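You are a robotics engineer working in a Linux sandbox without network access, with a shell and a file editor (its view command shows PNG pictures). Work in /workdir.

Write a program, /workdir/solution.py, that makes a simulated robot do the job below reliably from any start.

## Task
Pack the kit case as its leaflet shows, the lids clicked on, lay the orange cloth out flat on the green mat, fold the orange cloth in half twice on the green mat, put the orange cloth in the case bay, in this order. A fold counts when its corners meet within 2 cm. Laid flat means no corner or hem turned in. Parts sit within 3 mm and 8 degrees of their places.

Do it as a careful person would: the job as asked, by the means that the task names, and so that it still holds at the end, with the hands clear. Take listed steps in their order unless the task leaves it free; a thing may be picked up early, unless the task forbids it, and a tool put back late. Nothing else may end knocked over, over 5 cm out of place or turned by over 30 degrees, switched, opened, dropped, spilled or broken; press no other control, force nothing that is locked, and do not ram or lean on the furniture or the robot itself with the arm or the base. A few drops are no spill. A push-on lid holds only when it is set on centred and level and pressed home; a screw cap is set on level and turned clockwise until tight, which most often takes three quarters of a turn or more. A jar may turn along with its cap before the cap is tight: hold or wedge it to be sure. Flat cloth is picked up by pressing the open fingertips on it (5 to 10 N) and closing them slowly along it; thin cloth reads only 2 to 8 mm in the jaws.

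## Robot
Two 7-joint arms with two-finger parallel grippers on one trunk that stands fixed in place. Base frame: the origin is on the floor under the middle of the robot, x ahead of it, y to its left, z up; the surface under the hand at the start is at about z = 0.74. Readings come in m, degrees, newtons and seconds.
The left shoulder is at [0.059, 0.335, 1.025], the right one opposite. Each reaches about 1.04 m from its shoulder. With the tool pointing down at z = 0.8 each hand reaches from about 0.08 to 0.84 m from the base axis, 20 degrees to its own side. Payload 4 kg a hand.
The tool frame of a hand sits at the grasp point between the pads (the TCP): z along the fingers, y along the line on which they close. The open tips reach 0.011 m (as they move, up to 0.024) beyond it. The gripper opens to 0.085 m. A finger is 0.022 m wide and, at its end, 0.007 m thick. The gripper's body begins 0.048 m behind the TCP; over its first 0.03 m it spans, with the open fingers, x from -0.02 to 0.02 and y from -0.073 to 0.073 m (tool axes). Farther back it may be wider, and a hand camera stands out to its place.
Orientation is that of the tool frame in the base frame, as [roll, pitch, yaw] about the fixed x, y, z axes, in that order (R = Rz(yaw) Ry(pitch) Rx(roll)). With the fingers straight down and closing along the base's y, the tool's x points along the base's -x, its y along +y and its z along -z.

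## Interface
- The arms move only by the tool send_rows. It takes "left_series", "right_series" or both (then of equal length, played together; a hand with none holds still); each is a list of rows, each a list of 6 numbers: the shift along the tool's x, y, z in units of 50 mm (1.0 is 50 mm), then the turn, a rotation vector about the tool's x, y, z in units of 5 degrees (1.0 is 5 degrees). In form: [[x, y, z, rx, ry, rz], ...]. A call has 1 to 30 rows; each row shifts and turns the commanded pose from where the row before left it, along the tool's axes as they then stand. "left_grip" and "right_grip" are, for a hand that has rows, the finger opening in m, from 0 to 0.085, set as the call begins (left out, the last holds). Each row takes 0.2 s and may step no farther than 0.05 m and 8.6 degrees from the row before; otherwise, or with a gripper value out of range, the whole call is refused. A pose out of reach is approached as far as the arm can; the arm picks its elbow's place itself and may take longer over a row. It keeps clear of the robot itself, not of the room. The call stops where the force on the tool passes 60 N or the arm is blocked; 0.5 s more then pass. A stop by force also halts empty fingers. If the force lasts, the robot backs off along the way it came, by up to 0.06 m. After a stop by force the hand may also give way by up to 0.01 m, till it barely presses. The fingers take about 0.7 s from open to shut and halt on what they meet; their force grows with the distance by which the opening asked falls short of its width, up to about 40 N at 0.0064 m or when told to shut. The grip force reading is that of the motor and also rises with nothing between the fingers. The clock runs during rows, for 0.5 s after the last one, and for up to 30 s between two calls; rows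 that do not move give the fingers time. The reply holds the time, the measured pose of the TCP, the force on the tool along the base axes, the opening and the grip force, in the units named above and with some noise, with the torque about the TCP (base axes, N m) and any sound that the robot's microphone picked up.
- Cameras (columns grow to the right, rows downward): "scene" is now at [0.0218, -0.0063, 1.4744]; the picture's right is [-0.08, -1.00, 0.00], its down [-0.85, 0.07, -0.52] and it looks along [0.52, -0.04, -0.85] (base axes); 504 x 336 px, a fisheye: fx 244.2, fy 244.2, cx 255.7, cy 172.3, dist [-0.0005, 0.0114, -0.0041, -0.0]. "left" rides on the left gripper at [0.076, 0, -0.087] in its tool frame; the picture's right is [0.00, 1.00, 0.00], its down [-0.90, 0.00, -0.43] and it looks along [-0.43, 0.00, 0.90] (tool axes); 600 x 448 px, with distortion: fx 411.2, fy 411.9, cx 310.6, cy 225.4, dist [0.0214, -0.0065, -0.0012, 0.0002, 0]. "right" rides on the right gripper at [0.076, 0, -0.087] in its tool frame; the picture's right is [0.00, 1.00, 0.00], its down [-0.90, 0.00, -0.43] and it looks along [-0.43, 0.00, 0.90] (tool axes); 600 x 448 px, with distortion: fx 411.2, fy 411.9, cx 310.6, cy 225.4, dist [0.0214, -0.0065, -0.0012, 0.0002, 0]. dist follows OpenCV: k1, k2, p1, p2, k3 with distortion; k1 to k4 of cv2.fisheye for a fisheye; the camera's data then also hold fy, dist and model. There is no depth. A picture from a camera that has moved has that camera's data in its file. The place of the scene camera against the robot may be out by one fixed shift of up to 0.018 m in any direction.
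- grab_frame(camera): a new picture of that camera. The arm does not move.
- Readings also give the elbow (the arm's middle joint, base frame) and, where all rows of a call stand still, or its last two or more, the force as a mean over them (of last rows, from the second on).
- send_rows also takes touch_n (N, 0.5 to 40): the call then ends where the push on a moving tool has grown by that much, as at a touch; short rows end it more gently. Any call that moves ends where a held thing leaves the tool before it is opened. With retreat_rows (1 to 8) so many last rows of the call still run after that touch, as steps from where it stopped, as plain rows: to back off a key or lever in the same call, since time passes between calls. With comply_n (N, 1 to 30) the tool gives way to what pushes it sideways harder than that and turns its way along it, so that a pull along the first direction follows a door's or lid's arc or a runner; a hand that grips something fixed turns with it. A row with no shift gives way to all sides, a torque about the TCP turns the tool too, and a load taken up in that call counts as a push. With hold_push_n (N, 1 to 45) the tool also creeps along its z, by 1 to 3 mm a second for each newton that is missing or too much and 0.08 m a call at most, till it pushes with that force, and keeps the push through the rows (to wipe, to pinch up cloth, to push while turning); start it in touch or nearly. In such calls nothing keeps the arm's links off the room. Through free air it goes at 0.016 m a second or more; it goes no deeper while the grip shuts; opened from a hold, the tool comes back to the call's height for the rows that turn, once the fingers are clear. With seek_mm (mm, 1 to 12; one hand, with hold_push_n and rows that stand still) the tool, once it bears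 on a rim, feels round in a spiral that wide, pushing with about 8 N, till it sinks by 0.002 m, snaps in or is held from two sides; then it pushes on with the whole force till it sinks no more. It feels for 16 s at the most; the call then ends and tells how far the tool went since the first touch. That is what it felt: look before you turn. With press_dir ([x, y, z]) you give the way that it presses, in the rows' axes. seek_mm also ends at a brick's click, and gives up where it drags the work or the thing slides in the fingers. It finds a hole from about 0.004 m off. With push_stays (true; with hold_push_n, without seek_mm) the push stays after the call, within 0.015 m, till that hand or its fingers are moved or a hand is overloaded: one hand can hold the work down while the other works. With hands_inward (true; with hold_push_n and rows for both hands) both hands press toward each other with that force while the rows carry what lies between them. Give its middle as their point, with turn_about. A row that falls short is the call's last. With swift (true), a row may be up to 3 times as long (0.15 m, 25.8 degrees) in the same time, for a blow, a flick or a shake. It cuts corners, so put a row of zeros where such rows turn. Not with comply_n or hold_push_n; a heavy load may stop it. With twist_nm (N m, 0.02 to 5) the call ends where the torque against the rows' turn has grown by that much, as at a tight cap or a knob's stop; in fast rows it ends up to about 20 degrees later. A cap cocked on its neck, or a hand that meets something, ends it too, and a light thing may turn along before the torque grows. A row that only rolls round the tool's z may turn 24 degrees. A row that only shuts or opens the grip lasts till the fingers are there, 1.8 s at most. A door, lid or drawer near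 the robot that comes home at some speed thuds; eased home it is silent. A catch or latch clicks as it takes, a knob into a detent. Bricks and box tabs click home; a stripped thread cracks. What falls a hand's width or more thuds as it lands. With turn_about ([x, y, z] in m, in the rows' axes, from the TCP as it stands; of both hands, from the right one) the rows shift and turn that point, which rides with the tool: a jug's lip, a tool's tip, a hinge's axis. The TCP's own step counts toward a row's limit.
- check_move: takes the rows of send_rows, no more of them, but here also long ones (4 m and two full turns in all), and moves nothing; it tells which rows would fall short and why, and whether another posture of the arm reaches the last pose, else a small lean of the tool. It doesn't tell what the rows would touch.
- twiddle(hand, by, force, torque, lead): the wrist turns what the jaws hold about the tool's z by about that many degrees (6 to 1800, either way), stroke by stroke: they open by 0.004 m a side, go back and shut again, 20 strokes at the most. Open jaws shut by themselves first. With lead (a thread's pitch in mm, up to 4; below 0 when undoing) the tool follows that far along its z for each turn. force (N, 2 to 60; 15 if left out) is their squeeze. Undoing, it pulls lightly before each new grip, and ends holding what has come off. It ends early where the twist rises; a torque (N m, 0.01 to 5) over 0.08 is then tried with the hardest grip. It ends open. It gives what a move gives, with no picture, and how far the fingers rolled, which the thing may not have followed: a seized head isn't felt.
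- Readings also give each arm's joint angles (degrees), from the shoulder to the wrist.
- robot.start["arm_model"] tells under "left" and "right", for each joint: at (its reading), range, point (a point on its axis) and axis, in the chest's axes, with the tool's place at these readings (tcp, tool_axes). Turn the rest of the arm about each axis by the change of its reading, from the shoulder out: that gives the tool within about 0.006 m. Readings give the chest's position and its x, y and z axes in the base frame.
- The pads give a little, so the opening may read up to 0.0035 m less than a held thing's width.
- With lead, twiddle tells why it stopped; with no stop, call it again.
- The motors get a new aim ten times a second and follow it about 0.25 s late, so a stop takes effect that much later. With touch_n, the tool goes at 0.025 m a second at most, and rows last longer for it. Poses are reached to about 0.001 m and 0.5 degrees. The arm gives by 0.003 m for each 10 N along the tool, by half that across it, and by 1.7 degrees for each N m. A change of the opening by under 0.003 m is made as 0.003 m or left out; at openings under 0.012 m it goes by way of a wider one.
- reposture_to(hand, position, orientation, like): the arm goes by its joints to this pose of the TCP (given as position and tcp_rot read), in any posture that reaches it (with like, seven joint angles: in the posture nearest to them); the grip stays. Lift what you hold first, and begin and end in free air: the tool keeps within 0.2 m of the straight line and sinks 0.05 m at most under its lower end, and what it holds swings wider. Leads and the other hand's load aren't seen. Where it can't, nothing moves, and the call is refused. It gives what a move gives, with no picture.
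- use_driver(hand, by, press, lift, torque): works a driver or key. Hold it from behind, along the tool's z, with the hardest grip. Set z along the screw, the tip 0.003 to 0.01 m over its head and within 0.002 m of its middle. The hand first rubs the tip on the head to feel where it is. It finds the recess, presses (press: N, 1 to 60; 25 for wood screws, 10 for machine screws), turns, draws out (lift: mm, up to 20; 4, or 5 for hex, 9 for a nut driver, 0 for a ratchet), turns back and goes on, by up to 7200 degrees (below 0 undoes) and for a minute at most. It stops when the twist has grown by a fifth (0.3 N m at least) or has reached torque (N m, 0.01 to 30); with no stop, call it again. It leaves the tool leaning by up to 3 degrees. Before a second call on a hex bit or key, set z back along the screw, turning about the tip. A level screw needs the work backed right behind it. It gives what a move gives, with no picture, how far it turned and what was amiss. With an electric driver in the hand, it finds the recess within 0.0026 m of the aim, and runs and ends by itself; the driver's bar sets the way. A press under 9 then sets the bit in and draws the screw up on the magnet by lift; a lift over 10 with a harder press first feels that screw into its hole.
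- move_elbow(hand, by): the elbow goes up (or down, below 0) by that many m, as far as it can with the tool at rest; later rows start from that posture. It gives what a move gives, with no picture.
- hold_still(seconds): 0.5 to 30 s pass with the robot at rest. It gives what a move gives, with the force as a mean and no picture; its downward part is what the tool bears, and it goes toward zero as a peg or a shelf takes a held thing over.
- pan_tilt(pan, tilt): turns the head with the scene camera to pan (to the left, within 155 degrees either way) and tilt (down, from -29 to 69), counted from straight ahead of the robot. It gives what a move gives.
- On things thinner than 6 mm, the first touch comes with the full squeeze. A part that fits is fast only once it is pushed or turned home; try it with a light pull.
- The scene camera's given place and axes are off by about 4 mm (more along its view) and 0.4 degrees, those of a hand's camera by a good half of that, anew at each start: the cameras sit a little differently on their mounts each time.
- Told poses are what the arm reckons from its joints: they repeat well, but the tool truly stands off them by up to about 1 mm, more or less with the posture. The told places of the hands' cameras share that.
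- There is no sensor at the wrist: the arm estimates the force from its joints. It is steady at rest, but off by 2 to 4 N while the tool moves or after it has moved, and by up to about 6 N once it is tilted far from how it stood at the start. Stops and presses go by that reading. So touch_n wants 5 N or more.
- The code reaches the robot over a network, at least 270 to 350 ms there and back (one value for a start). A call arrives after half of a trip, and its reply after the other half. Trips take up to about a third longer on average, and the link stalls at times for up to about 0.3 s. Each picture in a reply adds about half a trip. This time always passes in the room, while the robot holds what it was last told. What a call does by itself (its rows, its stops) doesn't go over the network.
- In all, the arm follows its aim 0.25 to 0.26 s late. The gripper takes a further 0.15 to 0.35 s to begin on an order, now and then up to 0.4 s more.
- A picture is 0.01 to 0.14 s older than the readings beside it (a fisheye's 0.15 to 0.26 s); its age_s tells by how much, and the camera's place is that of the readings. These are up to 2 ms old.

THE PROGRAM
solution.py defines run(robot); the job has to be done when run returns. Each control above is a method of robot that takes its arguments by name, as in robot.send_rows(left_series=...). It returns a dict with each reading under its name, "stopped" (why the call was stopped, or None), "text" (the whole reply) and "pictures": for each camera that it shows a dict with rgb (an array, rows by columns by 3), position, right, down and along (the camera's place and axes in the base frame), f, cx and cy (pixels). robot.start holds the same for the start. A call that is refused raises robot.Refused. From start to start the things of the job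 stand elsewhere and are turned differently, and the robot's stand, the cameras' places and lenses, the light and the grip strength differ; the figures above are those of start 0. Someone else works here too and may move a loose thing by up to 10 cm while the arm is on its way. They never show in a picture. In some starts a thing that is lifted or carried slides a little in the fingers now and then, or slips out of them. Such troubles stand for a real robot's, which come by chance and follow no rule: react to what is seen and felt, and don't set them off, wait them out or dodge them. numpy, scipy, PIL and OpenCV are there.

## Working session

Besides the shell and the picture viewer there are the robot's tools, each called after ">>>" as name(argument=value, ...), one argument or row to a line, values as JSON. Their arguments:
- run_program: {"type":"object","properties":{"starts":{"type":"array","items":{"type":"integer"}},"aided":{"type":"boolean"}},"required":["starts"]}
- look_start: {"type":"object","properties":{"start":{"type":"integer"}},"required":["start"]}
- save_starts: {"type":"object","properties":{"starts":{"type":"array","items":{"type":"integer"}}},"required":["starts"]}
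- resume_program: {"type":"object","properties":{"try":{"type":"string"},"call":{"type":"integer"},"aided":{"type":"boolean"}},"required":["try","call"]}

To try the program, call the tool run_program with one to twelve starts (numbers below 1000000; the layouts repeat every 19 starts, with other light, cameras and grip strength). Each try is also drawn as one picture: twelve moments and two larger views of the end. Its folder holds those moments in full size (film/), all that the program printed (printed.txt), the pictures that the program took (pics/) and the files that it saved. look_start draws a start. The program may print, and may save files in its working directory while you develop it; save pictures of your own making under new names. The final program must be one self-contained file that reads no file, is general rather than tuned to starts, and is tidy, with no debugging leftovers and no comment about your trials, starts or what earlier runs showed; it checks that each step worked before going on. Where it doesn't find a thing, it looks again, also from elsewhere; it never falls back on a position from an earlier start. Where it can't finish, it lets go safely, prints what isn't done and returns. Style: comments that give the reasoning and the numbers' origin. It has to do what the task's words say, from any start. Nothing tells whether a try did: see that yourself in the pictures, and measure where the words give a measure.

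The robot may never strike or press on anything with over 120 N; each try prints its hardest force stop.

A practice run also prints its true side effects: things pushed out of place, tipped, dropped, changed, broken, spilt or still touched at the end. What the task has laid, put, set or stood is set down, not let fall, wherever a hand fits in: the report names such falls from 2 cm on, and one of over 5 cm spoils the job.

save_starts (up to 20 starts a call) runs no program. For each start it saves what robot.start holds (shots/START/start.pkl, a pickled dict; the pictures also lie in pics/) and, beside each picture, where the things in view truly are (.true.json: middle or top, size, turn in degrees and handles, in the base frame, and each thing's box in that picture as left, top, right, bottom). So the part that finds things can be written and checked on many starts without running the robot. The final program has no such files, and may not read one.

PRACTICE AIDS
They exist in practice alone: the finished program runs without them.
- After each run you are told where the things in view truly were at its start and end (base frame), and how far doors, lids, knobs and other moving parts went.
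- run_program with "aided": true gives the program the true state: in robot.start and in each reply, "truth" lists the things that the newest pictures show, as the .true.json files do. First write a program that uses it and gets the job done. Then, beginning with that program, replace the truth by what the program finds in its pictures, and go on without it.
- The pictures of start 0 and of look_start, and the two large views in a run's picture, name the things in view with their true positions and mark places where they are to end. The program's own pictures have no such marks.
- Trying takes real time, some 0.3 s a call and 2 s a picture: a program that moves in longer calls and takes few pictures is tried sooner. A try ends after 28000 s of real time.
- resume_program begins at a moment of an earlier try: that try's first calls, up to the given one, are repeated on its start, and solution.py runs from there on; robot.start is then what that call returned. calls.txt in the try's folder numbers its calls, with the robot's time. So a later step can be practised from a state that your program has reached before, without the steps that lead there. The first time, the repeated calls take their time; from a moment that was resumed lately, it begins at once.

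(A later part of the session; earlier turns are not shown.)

```bash
cd /workdir; grep -h "NOTE\|SHEET\|GRIP" runs/057*/log.txt; ls runs | tail -5
```

```text
SHEET 0.516 [ 0.467  -0.1499] 3.5 [0.2594 0.1787] 0.0039
GRIP [0.0037, 0.003]
NOTE hang lean 0 0 z 0.885 dx -23 -16 -11 10 dy -17 -17 -14 -23 z 37 29 28 38
NOTE edge 0 0.765 lean 0 0 z 0.765 dx -103 -104 -103 -88 dy -17 -18 -15 -22 z 7 5 3 1
NOTE    down lean 0 0 z 0.755 dx -108 -109 -108 -92 dy -20 -20 -18 -25 z 6 5 3 1
NOTE edge 0 0.79 lean 0 0 z 0.789 dx -87 -89 -87 -74 dy -20 -20 -19 -25 z 7 5 3 1
NOTE    down lean 0 0 z 0.756 dx -84 -87 -85 -72 dy -21 -21 -20 -26 z 7 5 3 1
NOTE edge -35 0.765 lean -35 -35 z 0.764 dx -104 -109 -109 -98 dy -19 -19 -19 -23 z 7 5 4 1
NOTE    down lean -35 -35 z 0.756 dx -107 -113 -112 -102 dy -19 -19 -19 -23 z 7 5 4 1
NOTE edge -35 0.785 lean -35 -35 z 0.785 dx -93 -99 -95 -89 dy -20 -19 -21 -22 z 7 5 3 1
NOTE    down lean -35 -35 z 0.755 dx -107 -108 -105 -98 dy -19 -22 -23 -25 z 7 5 3 1
NOTE edge -55 0.77 lean -55 -43 z 0.77 dx -100 -109 -107 -100 dy -23 -21 -22 -24 z 7 5 3 1
NOTE    down lean -55 -40 z 0.755 dx -106 -116 -113 -106 dy -21 -19 -20 -22 z 6 5 3 1
053_start57
054_start87
055_start57
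056_start87
057_start57
```

```bash
cd /workdir; python dev/sum.py 047 | cut -c1-700; grep -n "PAIR\|CORNER\|GRIP\|TROUBLE\|SPAN\|SHEET" runs/047_start89/log.txt | cut -c1-150 | tail -42
```

```text
78 0.30 <206:the left hand did not get its corner> 0.33 LAY154 0.95 0.95 [269:0.96 z6 f53] [280:0.97 z6 f53] [293:1.01 z7 f5] <305:stopped in row 2 (left hand): the held thing left the tool; th> 0.93 0.95 [333:1.00 z7 f6] [353:0.53 F1 20,14]
81 0.27 LAY166 0.79 0.80 0.82 0.82 [238:1.00 z4 f7] [257:0.51 F1 6,44] <266:the pinch caught too little> [271:0.49 F1 5,45] [295:0.26 F2 39] [322:BAY F2 31]
82 0.22 LAY107 0.58 0.61 0.75 0.74 [245:1.00 z2 f4] [266:0.51 F1 10,5] [288:0.26 F2 21] [312:BAY F2 22]
83 0.27 LAY143 0.82 0.83 0.85 [228:1.01 z4 f11] <240:stopped in row 2 (left hand): the held thing left the tool; th> 0.92 0.94 [268:0.98 z4 f14] [281:0.99 z4 f10] [292:1.00 z4 f10] <304:stopped in row 2 (right hand): the held thing left the tool; t> 0.92 [321:1.01 z4 f11] [340:0.51 F1 4,10] <349:the pinch caught too little> [354:0.50 F1 1,9] <364:the pinch caught too little> [369:0.50 F1 2,10] [391:0.25 F2 15] [418:BAY F2 10]
84 0.25 LAY147 0.37 LAY306 0.60 0.62 0.69 0.70 0.72 0.72 0.84 0.84 0.93 0.94 [340:1.01 z2 f7] [361:0.52 F1 5,5] <371:the pinch caught too little> [376:0.50 F1 4,8] <386:the pinch caught too little> [391:0.50 F1 5,18] 0.30
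85 <107:the yellow lid is not in the jaws> 0.27 <197:the right hand did not get its corner> 0.30 LAY125 0.67 0.67 0.81 0.81 [282:1.01 z14 f5] [301:0.52 F1 15,32] <310:the pinch caught too little> [315:0.52 F1 16,36] <325:the pinch caught too little> [330:0.53 F1 17,37] 0.31
86 0.23 LAY121 0.47 LAY88 0.53 0.55 0.56 0.55 0.76 0.87 [291:0.98 z8 f11] [302:0.99 z8 f8] [320:0.51 F1 9,10] <330:the pinch caught too little> [335:0.50 F1 19,11] <345:the pinch caught too little> [350:0.50 F1 8,9] [372:0.25 F2 19] [396:BAY F2 146]
87 0.20 LAY94 0.37 LAY88 0.84 0.86 0.88 0.88 [262:1.00 z4 f8] 0.50 <291:the pinch caught too little> 0.49 0.32
89 <56:the fingers met something on their way to the yellow pot> 0.22 LAY121 0.34 <236:stopped in row 14 (left hand): the held thing left the tool; t> 0.27 <262:the right hand did not get its corner> 0.26 LAY103 0.37 LAY81 0.44 <339:the left hand did not get its corner> 0.43 <354:the left hand did not get its corner> 0.42 <377:the left hand did not get its corner> 0.41 <393:the left hand did not get its corner>
91 <125:stopped in row 3 (left hand): the held thing left the tool; th> 0.28 LAY118 0.72 0.83 0.87 0.86 [270:1.01 z1 f6] [290:0.51 F1 5,5] [311:0.25 F2 14] [335:BAY F2 25]
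93 0.26 <169:the left hand did not get its corner> 0.28 LAY309 0.50 0.50 0.52 0.52 0.51 0.52 0.46 LAY104 0.66 0.67 [344:1.00 z6 f4] [355:1.01 z6 f7] [368:1.00 z6 f6] [379:1.00 z6 f6] [398:0.52 F1 5,10] [419:0.26 F2 24] [446:BAY F2 18]
94 <74:the blue pot is not in the jaws> <95:stopped in row 4 (left hand): the held thing left the tool; th> <123:the blue pot is not to be found> <126:blue pot could not be packed>
346:PAIR [(array([ 0.521, -0.143]), -49, np.float64(0.89)), (array([ 0.529, -0.303]), 78, np.float64(0.85))] 0.64
349:CORNER right [ 0.5292 -0.3043] 80 0.68
355:GRIP thin [0.0013]
362:CORNER right [ 0.5266 -0.3086] 77 0.77
368:GRIP thin [0.0]
372:TROUBLE the right hand did not get its corner
380:SHEET 0.264 [ 0.5962 -0.2196] 5.1 [0.185  0.1363] 0.0267
382:PAIR [(array([ 0.627, -0.13 ]), -88, np.float64(0.96)), (array([ 0.699, -0.269]), 159, np.float64(0.67))] 0.55
385:CORNER right [ 0.6935 -0.2772] 154 0.66
392:GRIP [0.0052]
396:CORNER left [ 0.6708 -0.1259] -98 0.94
403:GRIP [0.0029]
408:SPAN 0.103 [0.0029, 0.0052] [147, -111]
424:SHEET 0.37 [ 0.6273 -0.1836] 5.9 [0.2722 0.125 ] 0.0386
426:PAIR [(array([ 0.528, -0.113]), -68, np.float64(0.77)), (array([ 0.477, -0.266]), 39, np.float64(0.69))] 0.47
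429:CORNER right [ 0.477  -0.2531] 23 0.21
439:GRIP [0.0029]
443:CORNER left [ 0.4999 -0.1217] -65 0.8
454:GRIP [0.0029]
459:SPAN 0.081 [0.0023, 0.0029] [207, -244]
475:SHEET 0.437 [ 0.5819 -0.1759] 2.2 [0.358  0.1108] 0.0307
477:PAIR [(array([ 0.726, -0.099]), -121, np.float64(0.34)), (array([ 0.39 , -0.131]), -34, np.float64(0.93))] 0.4
480:CORNER right [ 0.391  -0.1404] -32 0.88
488:GRIP [0.0031]
492:TROUBLE the left hand did not get its corner
500:SHEET 0.431 [ 0.5765 -0.172 ] -0.2 [0.3507 0.1108] 0.0229
502:PAIR [(array([ 0.718, -0.101]), -123, np.float64(0.42)), (array([ 0.77 , -0.231]), 152, np.float64(0.82))] 0.11
505:CORNER right [ 0.7635 -0.2358] 151 0.86
512:GRIP [0.0029]
516:TROUBLE the left hand did not get its corner
524:SHEET 0.419 [ 0.5909 -0.1787] -1.1 [0.3387 0.1114] 0.023
526:PAIR [(array([ 0.468, -0.119]), -73, np.float64(0.43)), (array([ 0.441, -0.218]), 59, np.float64(0.22))] 0.04
529:CORNER right [ 0.4422 -0.2191] 61 0.08
536:GRIP [0.0023]
540:CORNER left [ 0.458  -0.1147] -75 0.18
546:CORNER left [ 0.4563 -0.1154] -73 0.31
550:TROUBLE the left hand did not get its corner
558:SHEET 0.408 [ 0.5821 -0.1814] 0.3 [0.3299 0.1145] 0.0273
560:PAIR [(array([ 0.414, -0.134]), -39, np.float64(0.69)), (array([ 0.437, -0.224]), 40, np.float64(0.57))] 0.06
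563:CORNER right [ 0.4352 -0.2237] 37 0.26
571:GRIP [0.0044]
575:TROUBLE the left hand did not get its corner
```

```bash
cd /workdir; cat dev/mont.py dev/crops.py dev/t16.py; sed -n '470,500p' runs/047_start89/log.txt | cut -c1-130
```

```text
import cv2,numpy as np,sys,glob
def mont(files,cols,scale=1,out='/workdir/v/a.png',crop=None,size=(600,448)):
    ims=[]
    for f in files:
        im=cv2.imread(f) if isinstance(f,str) else f
        if crop and im.shape[:2]==(448,600): im=im[crop[1]:crop[3],crop[0]:crop[2]]
        if im.shape[:2]==(336,504): im=im[20:260,100:420]
        s=size if not crop else (crop[2]-crop[0],crop[3]-crop[1])
        im=cv2.resize(im,(int(s[0]*scale),int(s[1]*scale)),interpolation=cv2.INTER_AREA if scale<1 else cv2.INTER_CUBIC)
        if isinstance(f,str): cv2.putText(im,f.split('_start')[-1].replace('/pics/',' ').replace('.png',''),(3,14),0,.5,(0,255,255),1)
        ims.append(im)
    while len(ims)%cols: ims.append(ims[0]*0)
    cv2.imwrite(out,np.vstack([np.hstack(ims[i:i+cols]) for i in range(0,len(ims),cols)]))
if __name__=='__main__':
    fs=[f for g in sys.argv[3:] for f in sorted(glob.glob(g))]
    mont(fs,int(sys.argv[1]),float(sys.argv[2])); print(len(fs))
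# dev/crops.py RUN cols x0,y0,x1,y1 scale [i:j] : the run's logged pictures, turned upright and cropped
exec(open('/workdir/dev/t.py').read())
F=eval('log(sys.argv[1])[%s]'%(sys.argv[5] if len(sys.argv)>5 else ':')); x0,y0,x1,y1=eval(sys.argv[3]); k=float(sys.argv[4]); ims=[]
for e in F:
    im=cv2.imread(e['file']+'.png')[::-1,::-1][y0:y1,x0:x1]; im=np.clip(im*(235/np.percentile(im,99)),0,255).astype(np.uint8)
    im=cv2.resize(im,None,fx=k,fy=k,interpolation=cv2.INTER_CUBIC); cv2.putText(im,str(e['n']),(3,14),0,.5,(0,255,255),1); ims.append(im)
mont(ims,int(sys.argv[2]),1,size=ims[0].shape[1::-1])
# dev/t16.py cols px size run:k ... : top-down crops round the cloth at SHEET state k (negative from the end; a:b ranges)
exec(open('/workdir/dev/ds.py').read())
def top(d,px,size):
    v=V(d['file']); mid=prep(d)[2].middle; P=Plan(mid-size/2,mid+size/2-1e-6,size/px)
    im=np.dstack([P.of(v,v.rgb[...,k]) for k in(2,1,0)]).astype(np.uint8)[::-1,::-1].copy()
    im=np.clip(im*(225/np.percentile(im,97)),0,255).astype(np.uint8)
    for k,q in enumerate(d['C']):
        u=tuple((px-1-P.cell(q[:2])).round().astype(int).tolist()); cv2.circle(im,u,2,(255,255,0),1); cv2.putText(im,f'{k}',(u[0]+3,u[1]+10),0,.33,(255,255,255),1)
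    cv2.putText(im,f"{d['run'][9:]}.{d['k']}",(2,12),0,.45,(0,255,255),1); return im
D=dataset(); ims=[]; px=int(sys.argv[2])
for a in sys.argv[4:]:
    r,k=a.split('/'); L=[d for d in D if d['run'].startswith(r.split('_')[0]) and d['run'].endswith('start'+r.split('_')[1])]
    for d in eval(f'L[{k}]') if ':' in k else [L[int(i)] for i in k.split(',')]: ims.append(top(d,px,float(sys.argv[3])))
mont(ims,int(sys.argv[1]),1,size=(px,px))
325 l 0.7249 -0.1245 0.8233 207 7 -23 F 1.2 0.3 -0.5 w 0.0304 0.1 q 24 70 -16 28 -1 64 -54 t 663.0 1780  
325 r 0.7255 -0.2060 0.8245 -244 0 17 F -0.2 1.5 0.0 w 0.0296 0.1 q 0 60 -5 46 -13 72 -63 t 663.0 1780  
326 l 0.4003 0.4016 0.9999 180 -0 -0 F 0.4 0.1 -0.3 w 0.0853 0.0 q -28 8 -18 102 2 70 9 t 666.9 1785  
326 r 0.5625 -0.1662 1.0588 -180 25 0 F 0.1 1.3 0.1 w 0.0853 0.1 q 15 12 -11 91 15 54 -32 t 666.9 1785  
327 pic right 373_right [[0.461, -0.122, 0.747], [0.402, -0.133, 0.769], [0.732, -0.169, 0.758], [0.766, -0.227, 0.742]] 0.43 0.77
SHEET 0.437 [ 0.5819 -0.1759] 2.2 [0.358  0.1108] 0.0307
FLAWS [(2, 24), (92, 143), (-178, 12), (-88, 143), (47, 31), (137, 8), (-133, 17), (-43, 2)] [0] 0
PAIR [(array([ 0.726, -0.099]), -121, np.float64(0.34)), (array([ 0.39 , -0.131]), -34, np.float64(0.93))] 0.4
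328 r 0.4225 -0.1549 0.8251 -124 0 -0 F 1.8 1.7 0.5 w 0.046 0.1 q 7 30 -25 110 18 42 12 t 671.0 1792  
329 pic right 375_right
CORNER right [ 0.391  -0.1404] -32 0.88
330 r 0.4250 -0.1604 0.7698 -279 -0 -0 F 0.2 0.9 0.9 w 0.046 0.0 q 38 35 19 114 -20 33 -104 t 676.4 1800  
331 r 0.4245 -0.1608 0.7610 -302 -0 -0 F 0.8 3.0 1.3 w 0.046 0.2 q 41 37 23 115 -26 33 -121 t 677.8 1803  
332 r 0.4258 -0.1614 0.7398 -302 -0 0 F 0.1 1.6 2.5 w 0.0463 0.5 q 39 39 21 115 -28 30 -119 t 680.1 1810 {'touch_n': 5} ["stopped 
333 r 0.4263 -0.1619 0.7392 -302 0 -0 F -0.8 1.0 9.8 w 0.0468 2.2 q 40 39 21 115 -28 29 -119 t 681.5 1815 {'hold_push_n': 9} 
334 r 0.4279 -0.1617 0.7420 -302 0 0 F 1.9 1.1 9.1 w 0.0091 1.3 q 39 39 21 115 -28 29 -119 t 683.7 1823 {'hold_push_n': 9} 
335 r 0.4274 -0.1611 0.7420 -302 0 0 F 1.6 0.5 8.4 w 0.0031 32.8 q 39 39 21 115 -28 29 -119 t 685.9 1833  
336 r 0.4255 -0.1615 0.7535 -302 -0 0 F 0.5 0.8 -1.0 w 0.0031 32.7 q 40 37 23 115 -27 32 -120 t 687.1 1838  
GRIP [0.0031]
337 r 0.4253 -0.1614 0.7532 -302 -0 -0 F -0.4 1.5 -0.1 w 0.0031 32.7 q 41 38 23 115 -27 32 -120 t 688.2 1842  
338 l 0.7050 -0.1334 0.8245 149 14 -9 F -0.3 1.8 1.2 w 0.0463 0.1 q 31 68 -20 30 22 66 -11 t 692.8 1856  
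339 pic left 386_left [[0.448, -0.113, 0.744], [0.432, -0.144, 0.747], [0.721, -0.172, 0.756], [0.754, -0.23, 0.741]] 0.42 0.788
TROUBLE the left hand did not get its corner
340 l 0.7046 -0.1334 0.8246 149 14 -9 F -0.1 2.2 0.9 w 0.0463 0.1 q 31 68 -20 30 22 66 -11 t 695.4 1866  
340 r 0.4253 -0.1616 0.7531 -302 -0 -0 F 0.1 2.0 1.1 w 0.0304 0.1 q 41 38 23 115 -27 32 -120 t 695.4 1866  
341 l 0.7147 -0.1333 0.8988 149 17 -11 F 1.3 -1.1 0.6 w 0.0463 0.0 q 31 63 -21 29 22 68 -10 t 697.0 1871  
341 r 0.4353 -0.1619 0.8286 -302 -0 -0 F 0.0 3.1 0.3 w 0.0304 0.2 q 45 30 29 110 -20 45 -125 t 697.0 1871  
342 l 0.3999 0.3990 1.0016 180 0 0 F 0.5 0.4 1.2 w 0.0853 0.0 q -25 7 -15 102 2 69 8 t 701.8 1875  
342 r 0.5625 -0.1644 1.0598 -180 25 -0 F -1.3 2.1 0.3 w 0.0853 0.1 q 33 12 10 91 9 53 -27 t 701.8 1875  
343 pic right 390_right [[0.448, -0.113, 0.744], [0.403, -0.128, 0.748], [0.721, -0.172, 0.756], [0.754, -0.23, 0.741]] 0.43 0.78
SHEET 0.431 [ 0.5765 -0.172 ] -0.2 [0.3507 0.1108] 0.0229
```

```bash
cd /workdir; python dev/mont.py 4 0.5 runs/047_start89/pics/373_right.png runs/047_start89/pics/386_left.png runs/047_start89/pics/390_right.png $(grep -h " pic " runs/047_start89/log.txt | tail -9 | awk '{print "runs/047_start89/pics/"$4".png"}')
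```

```text
12
```

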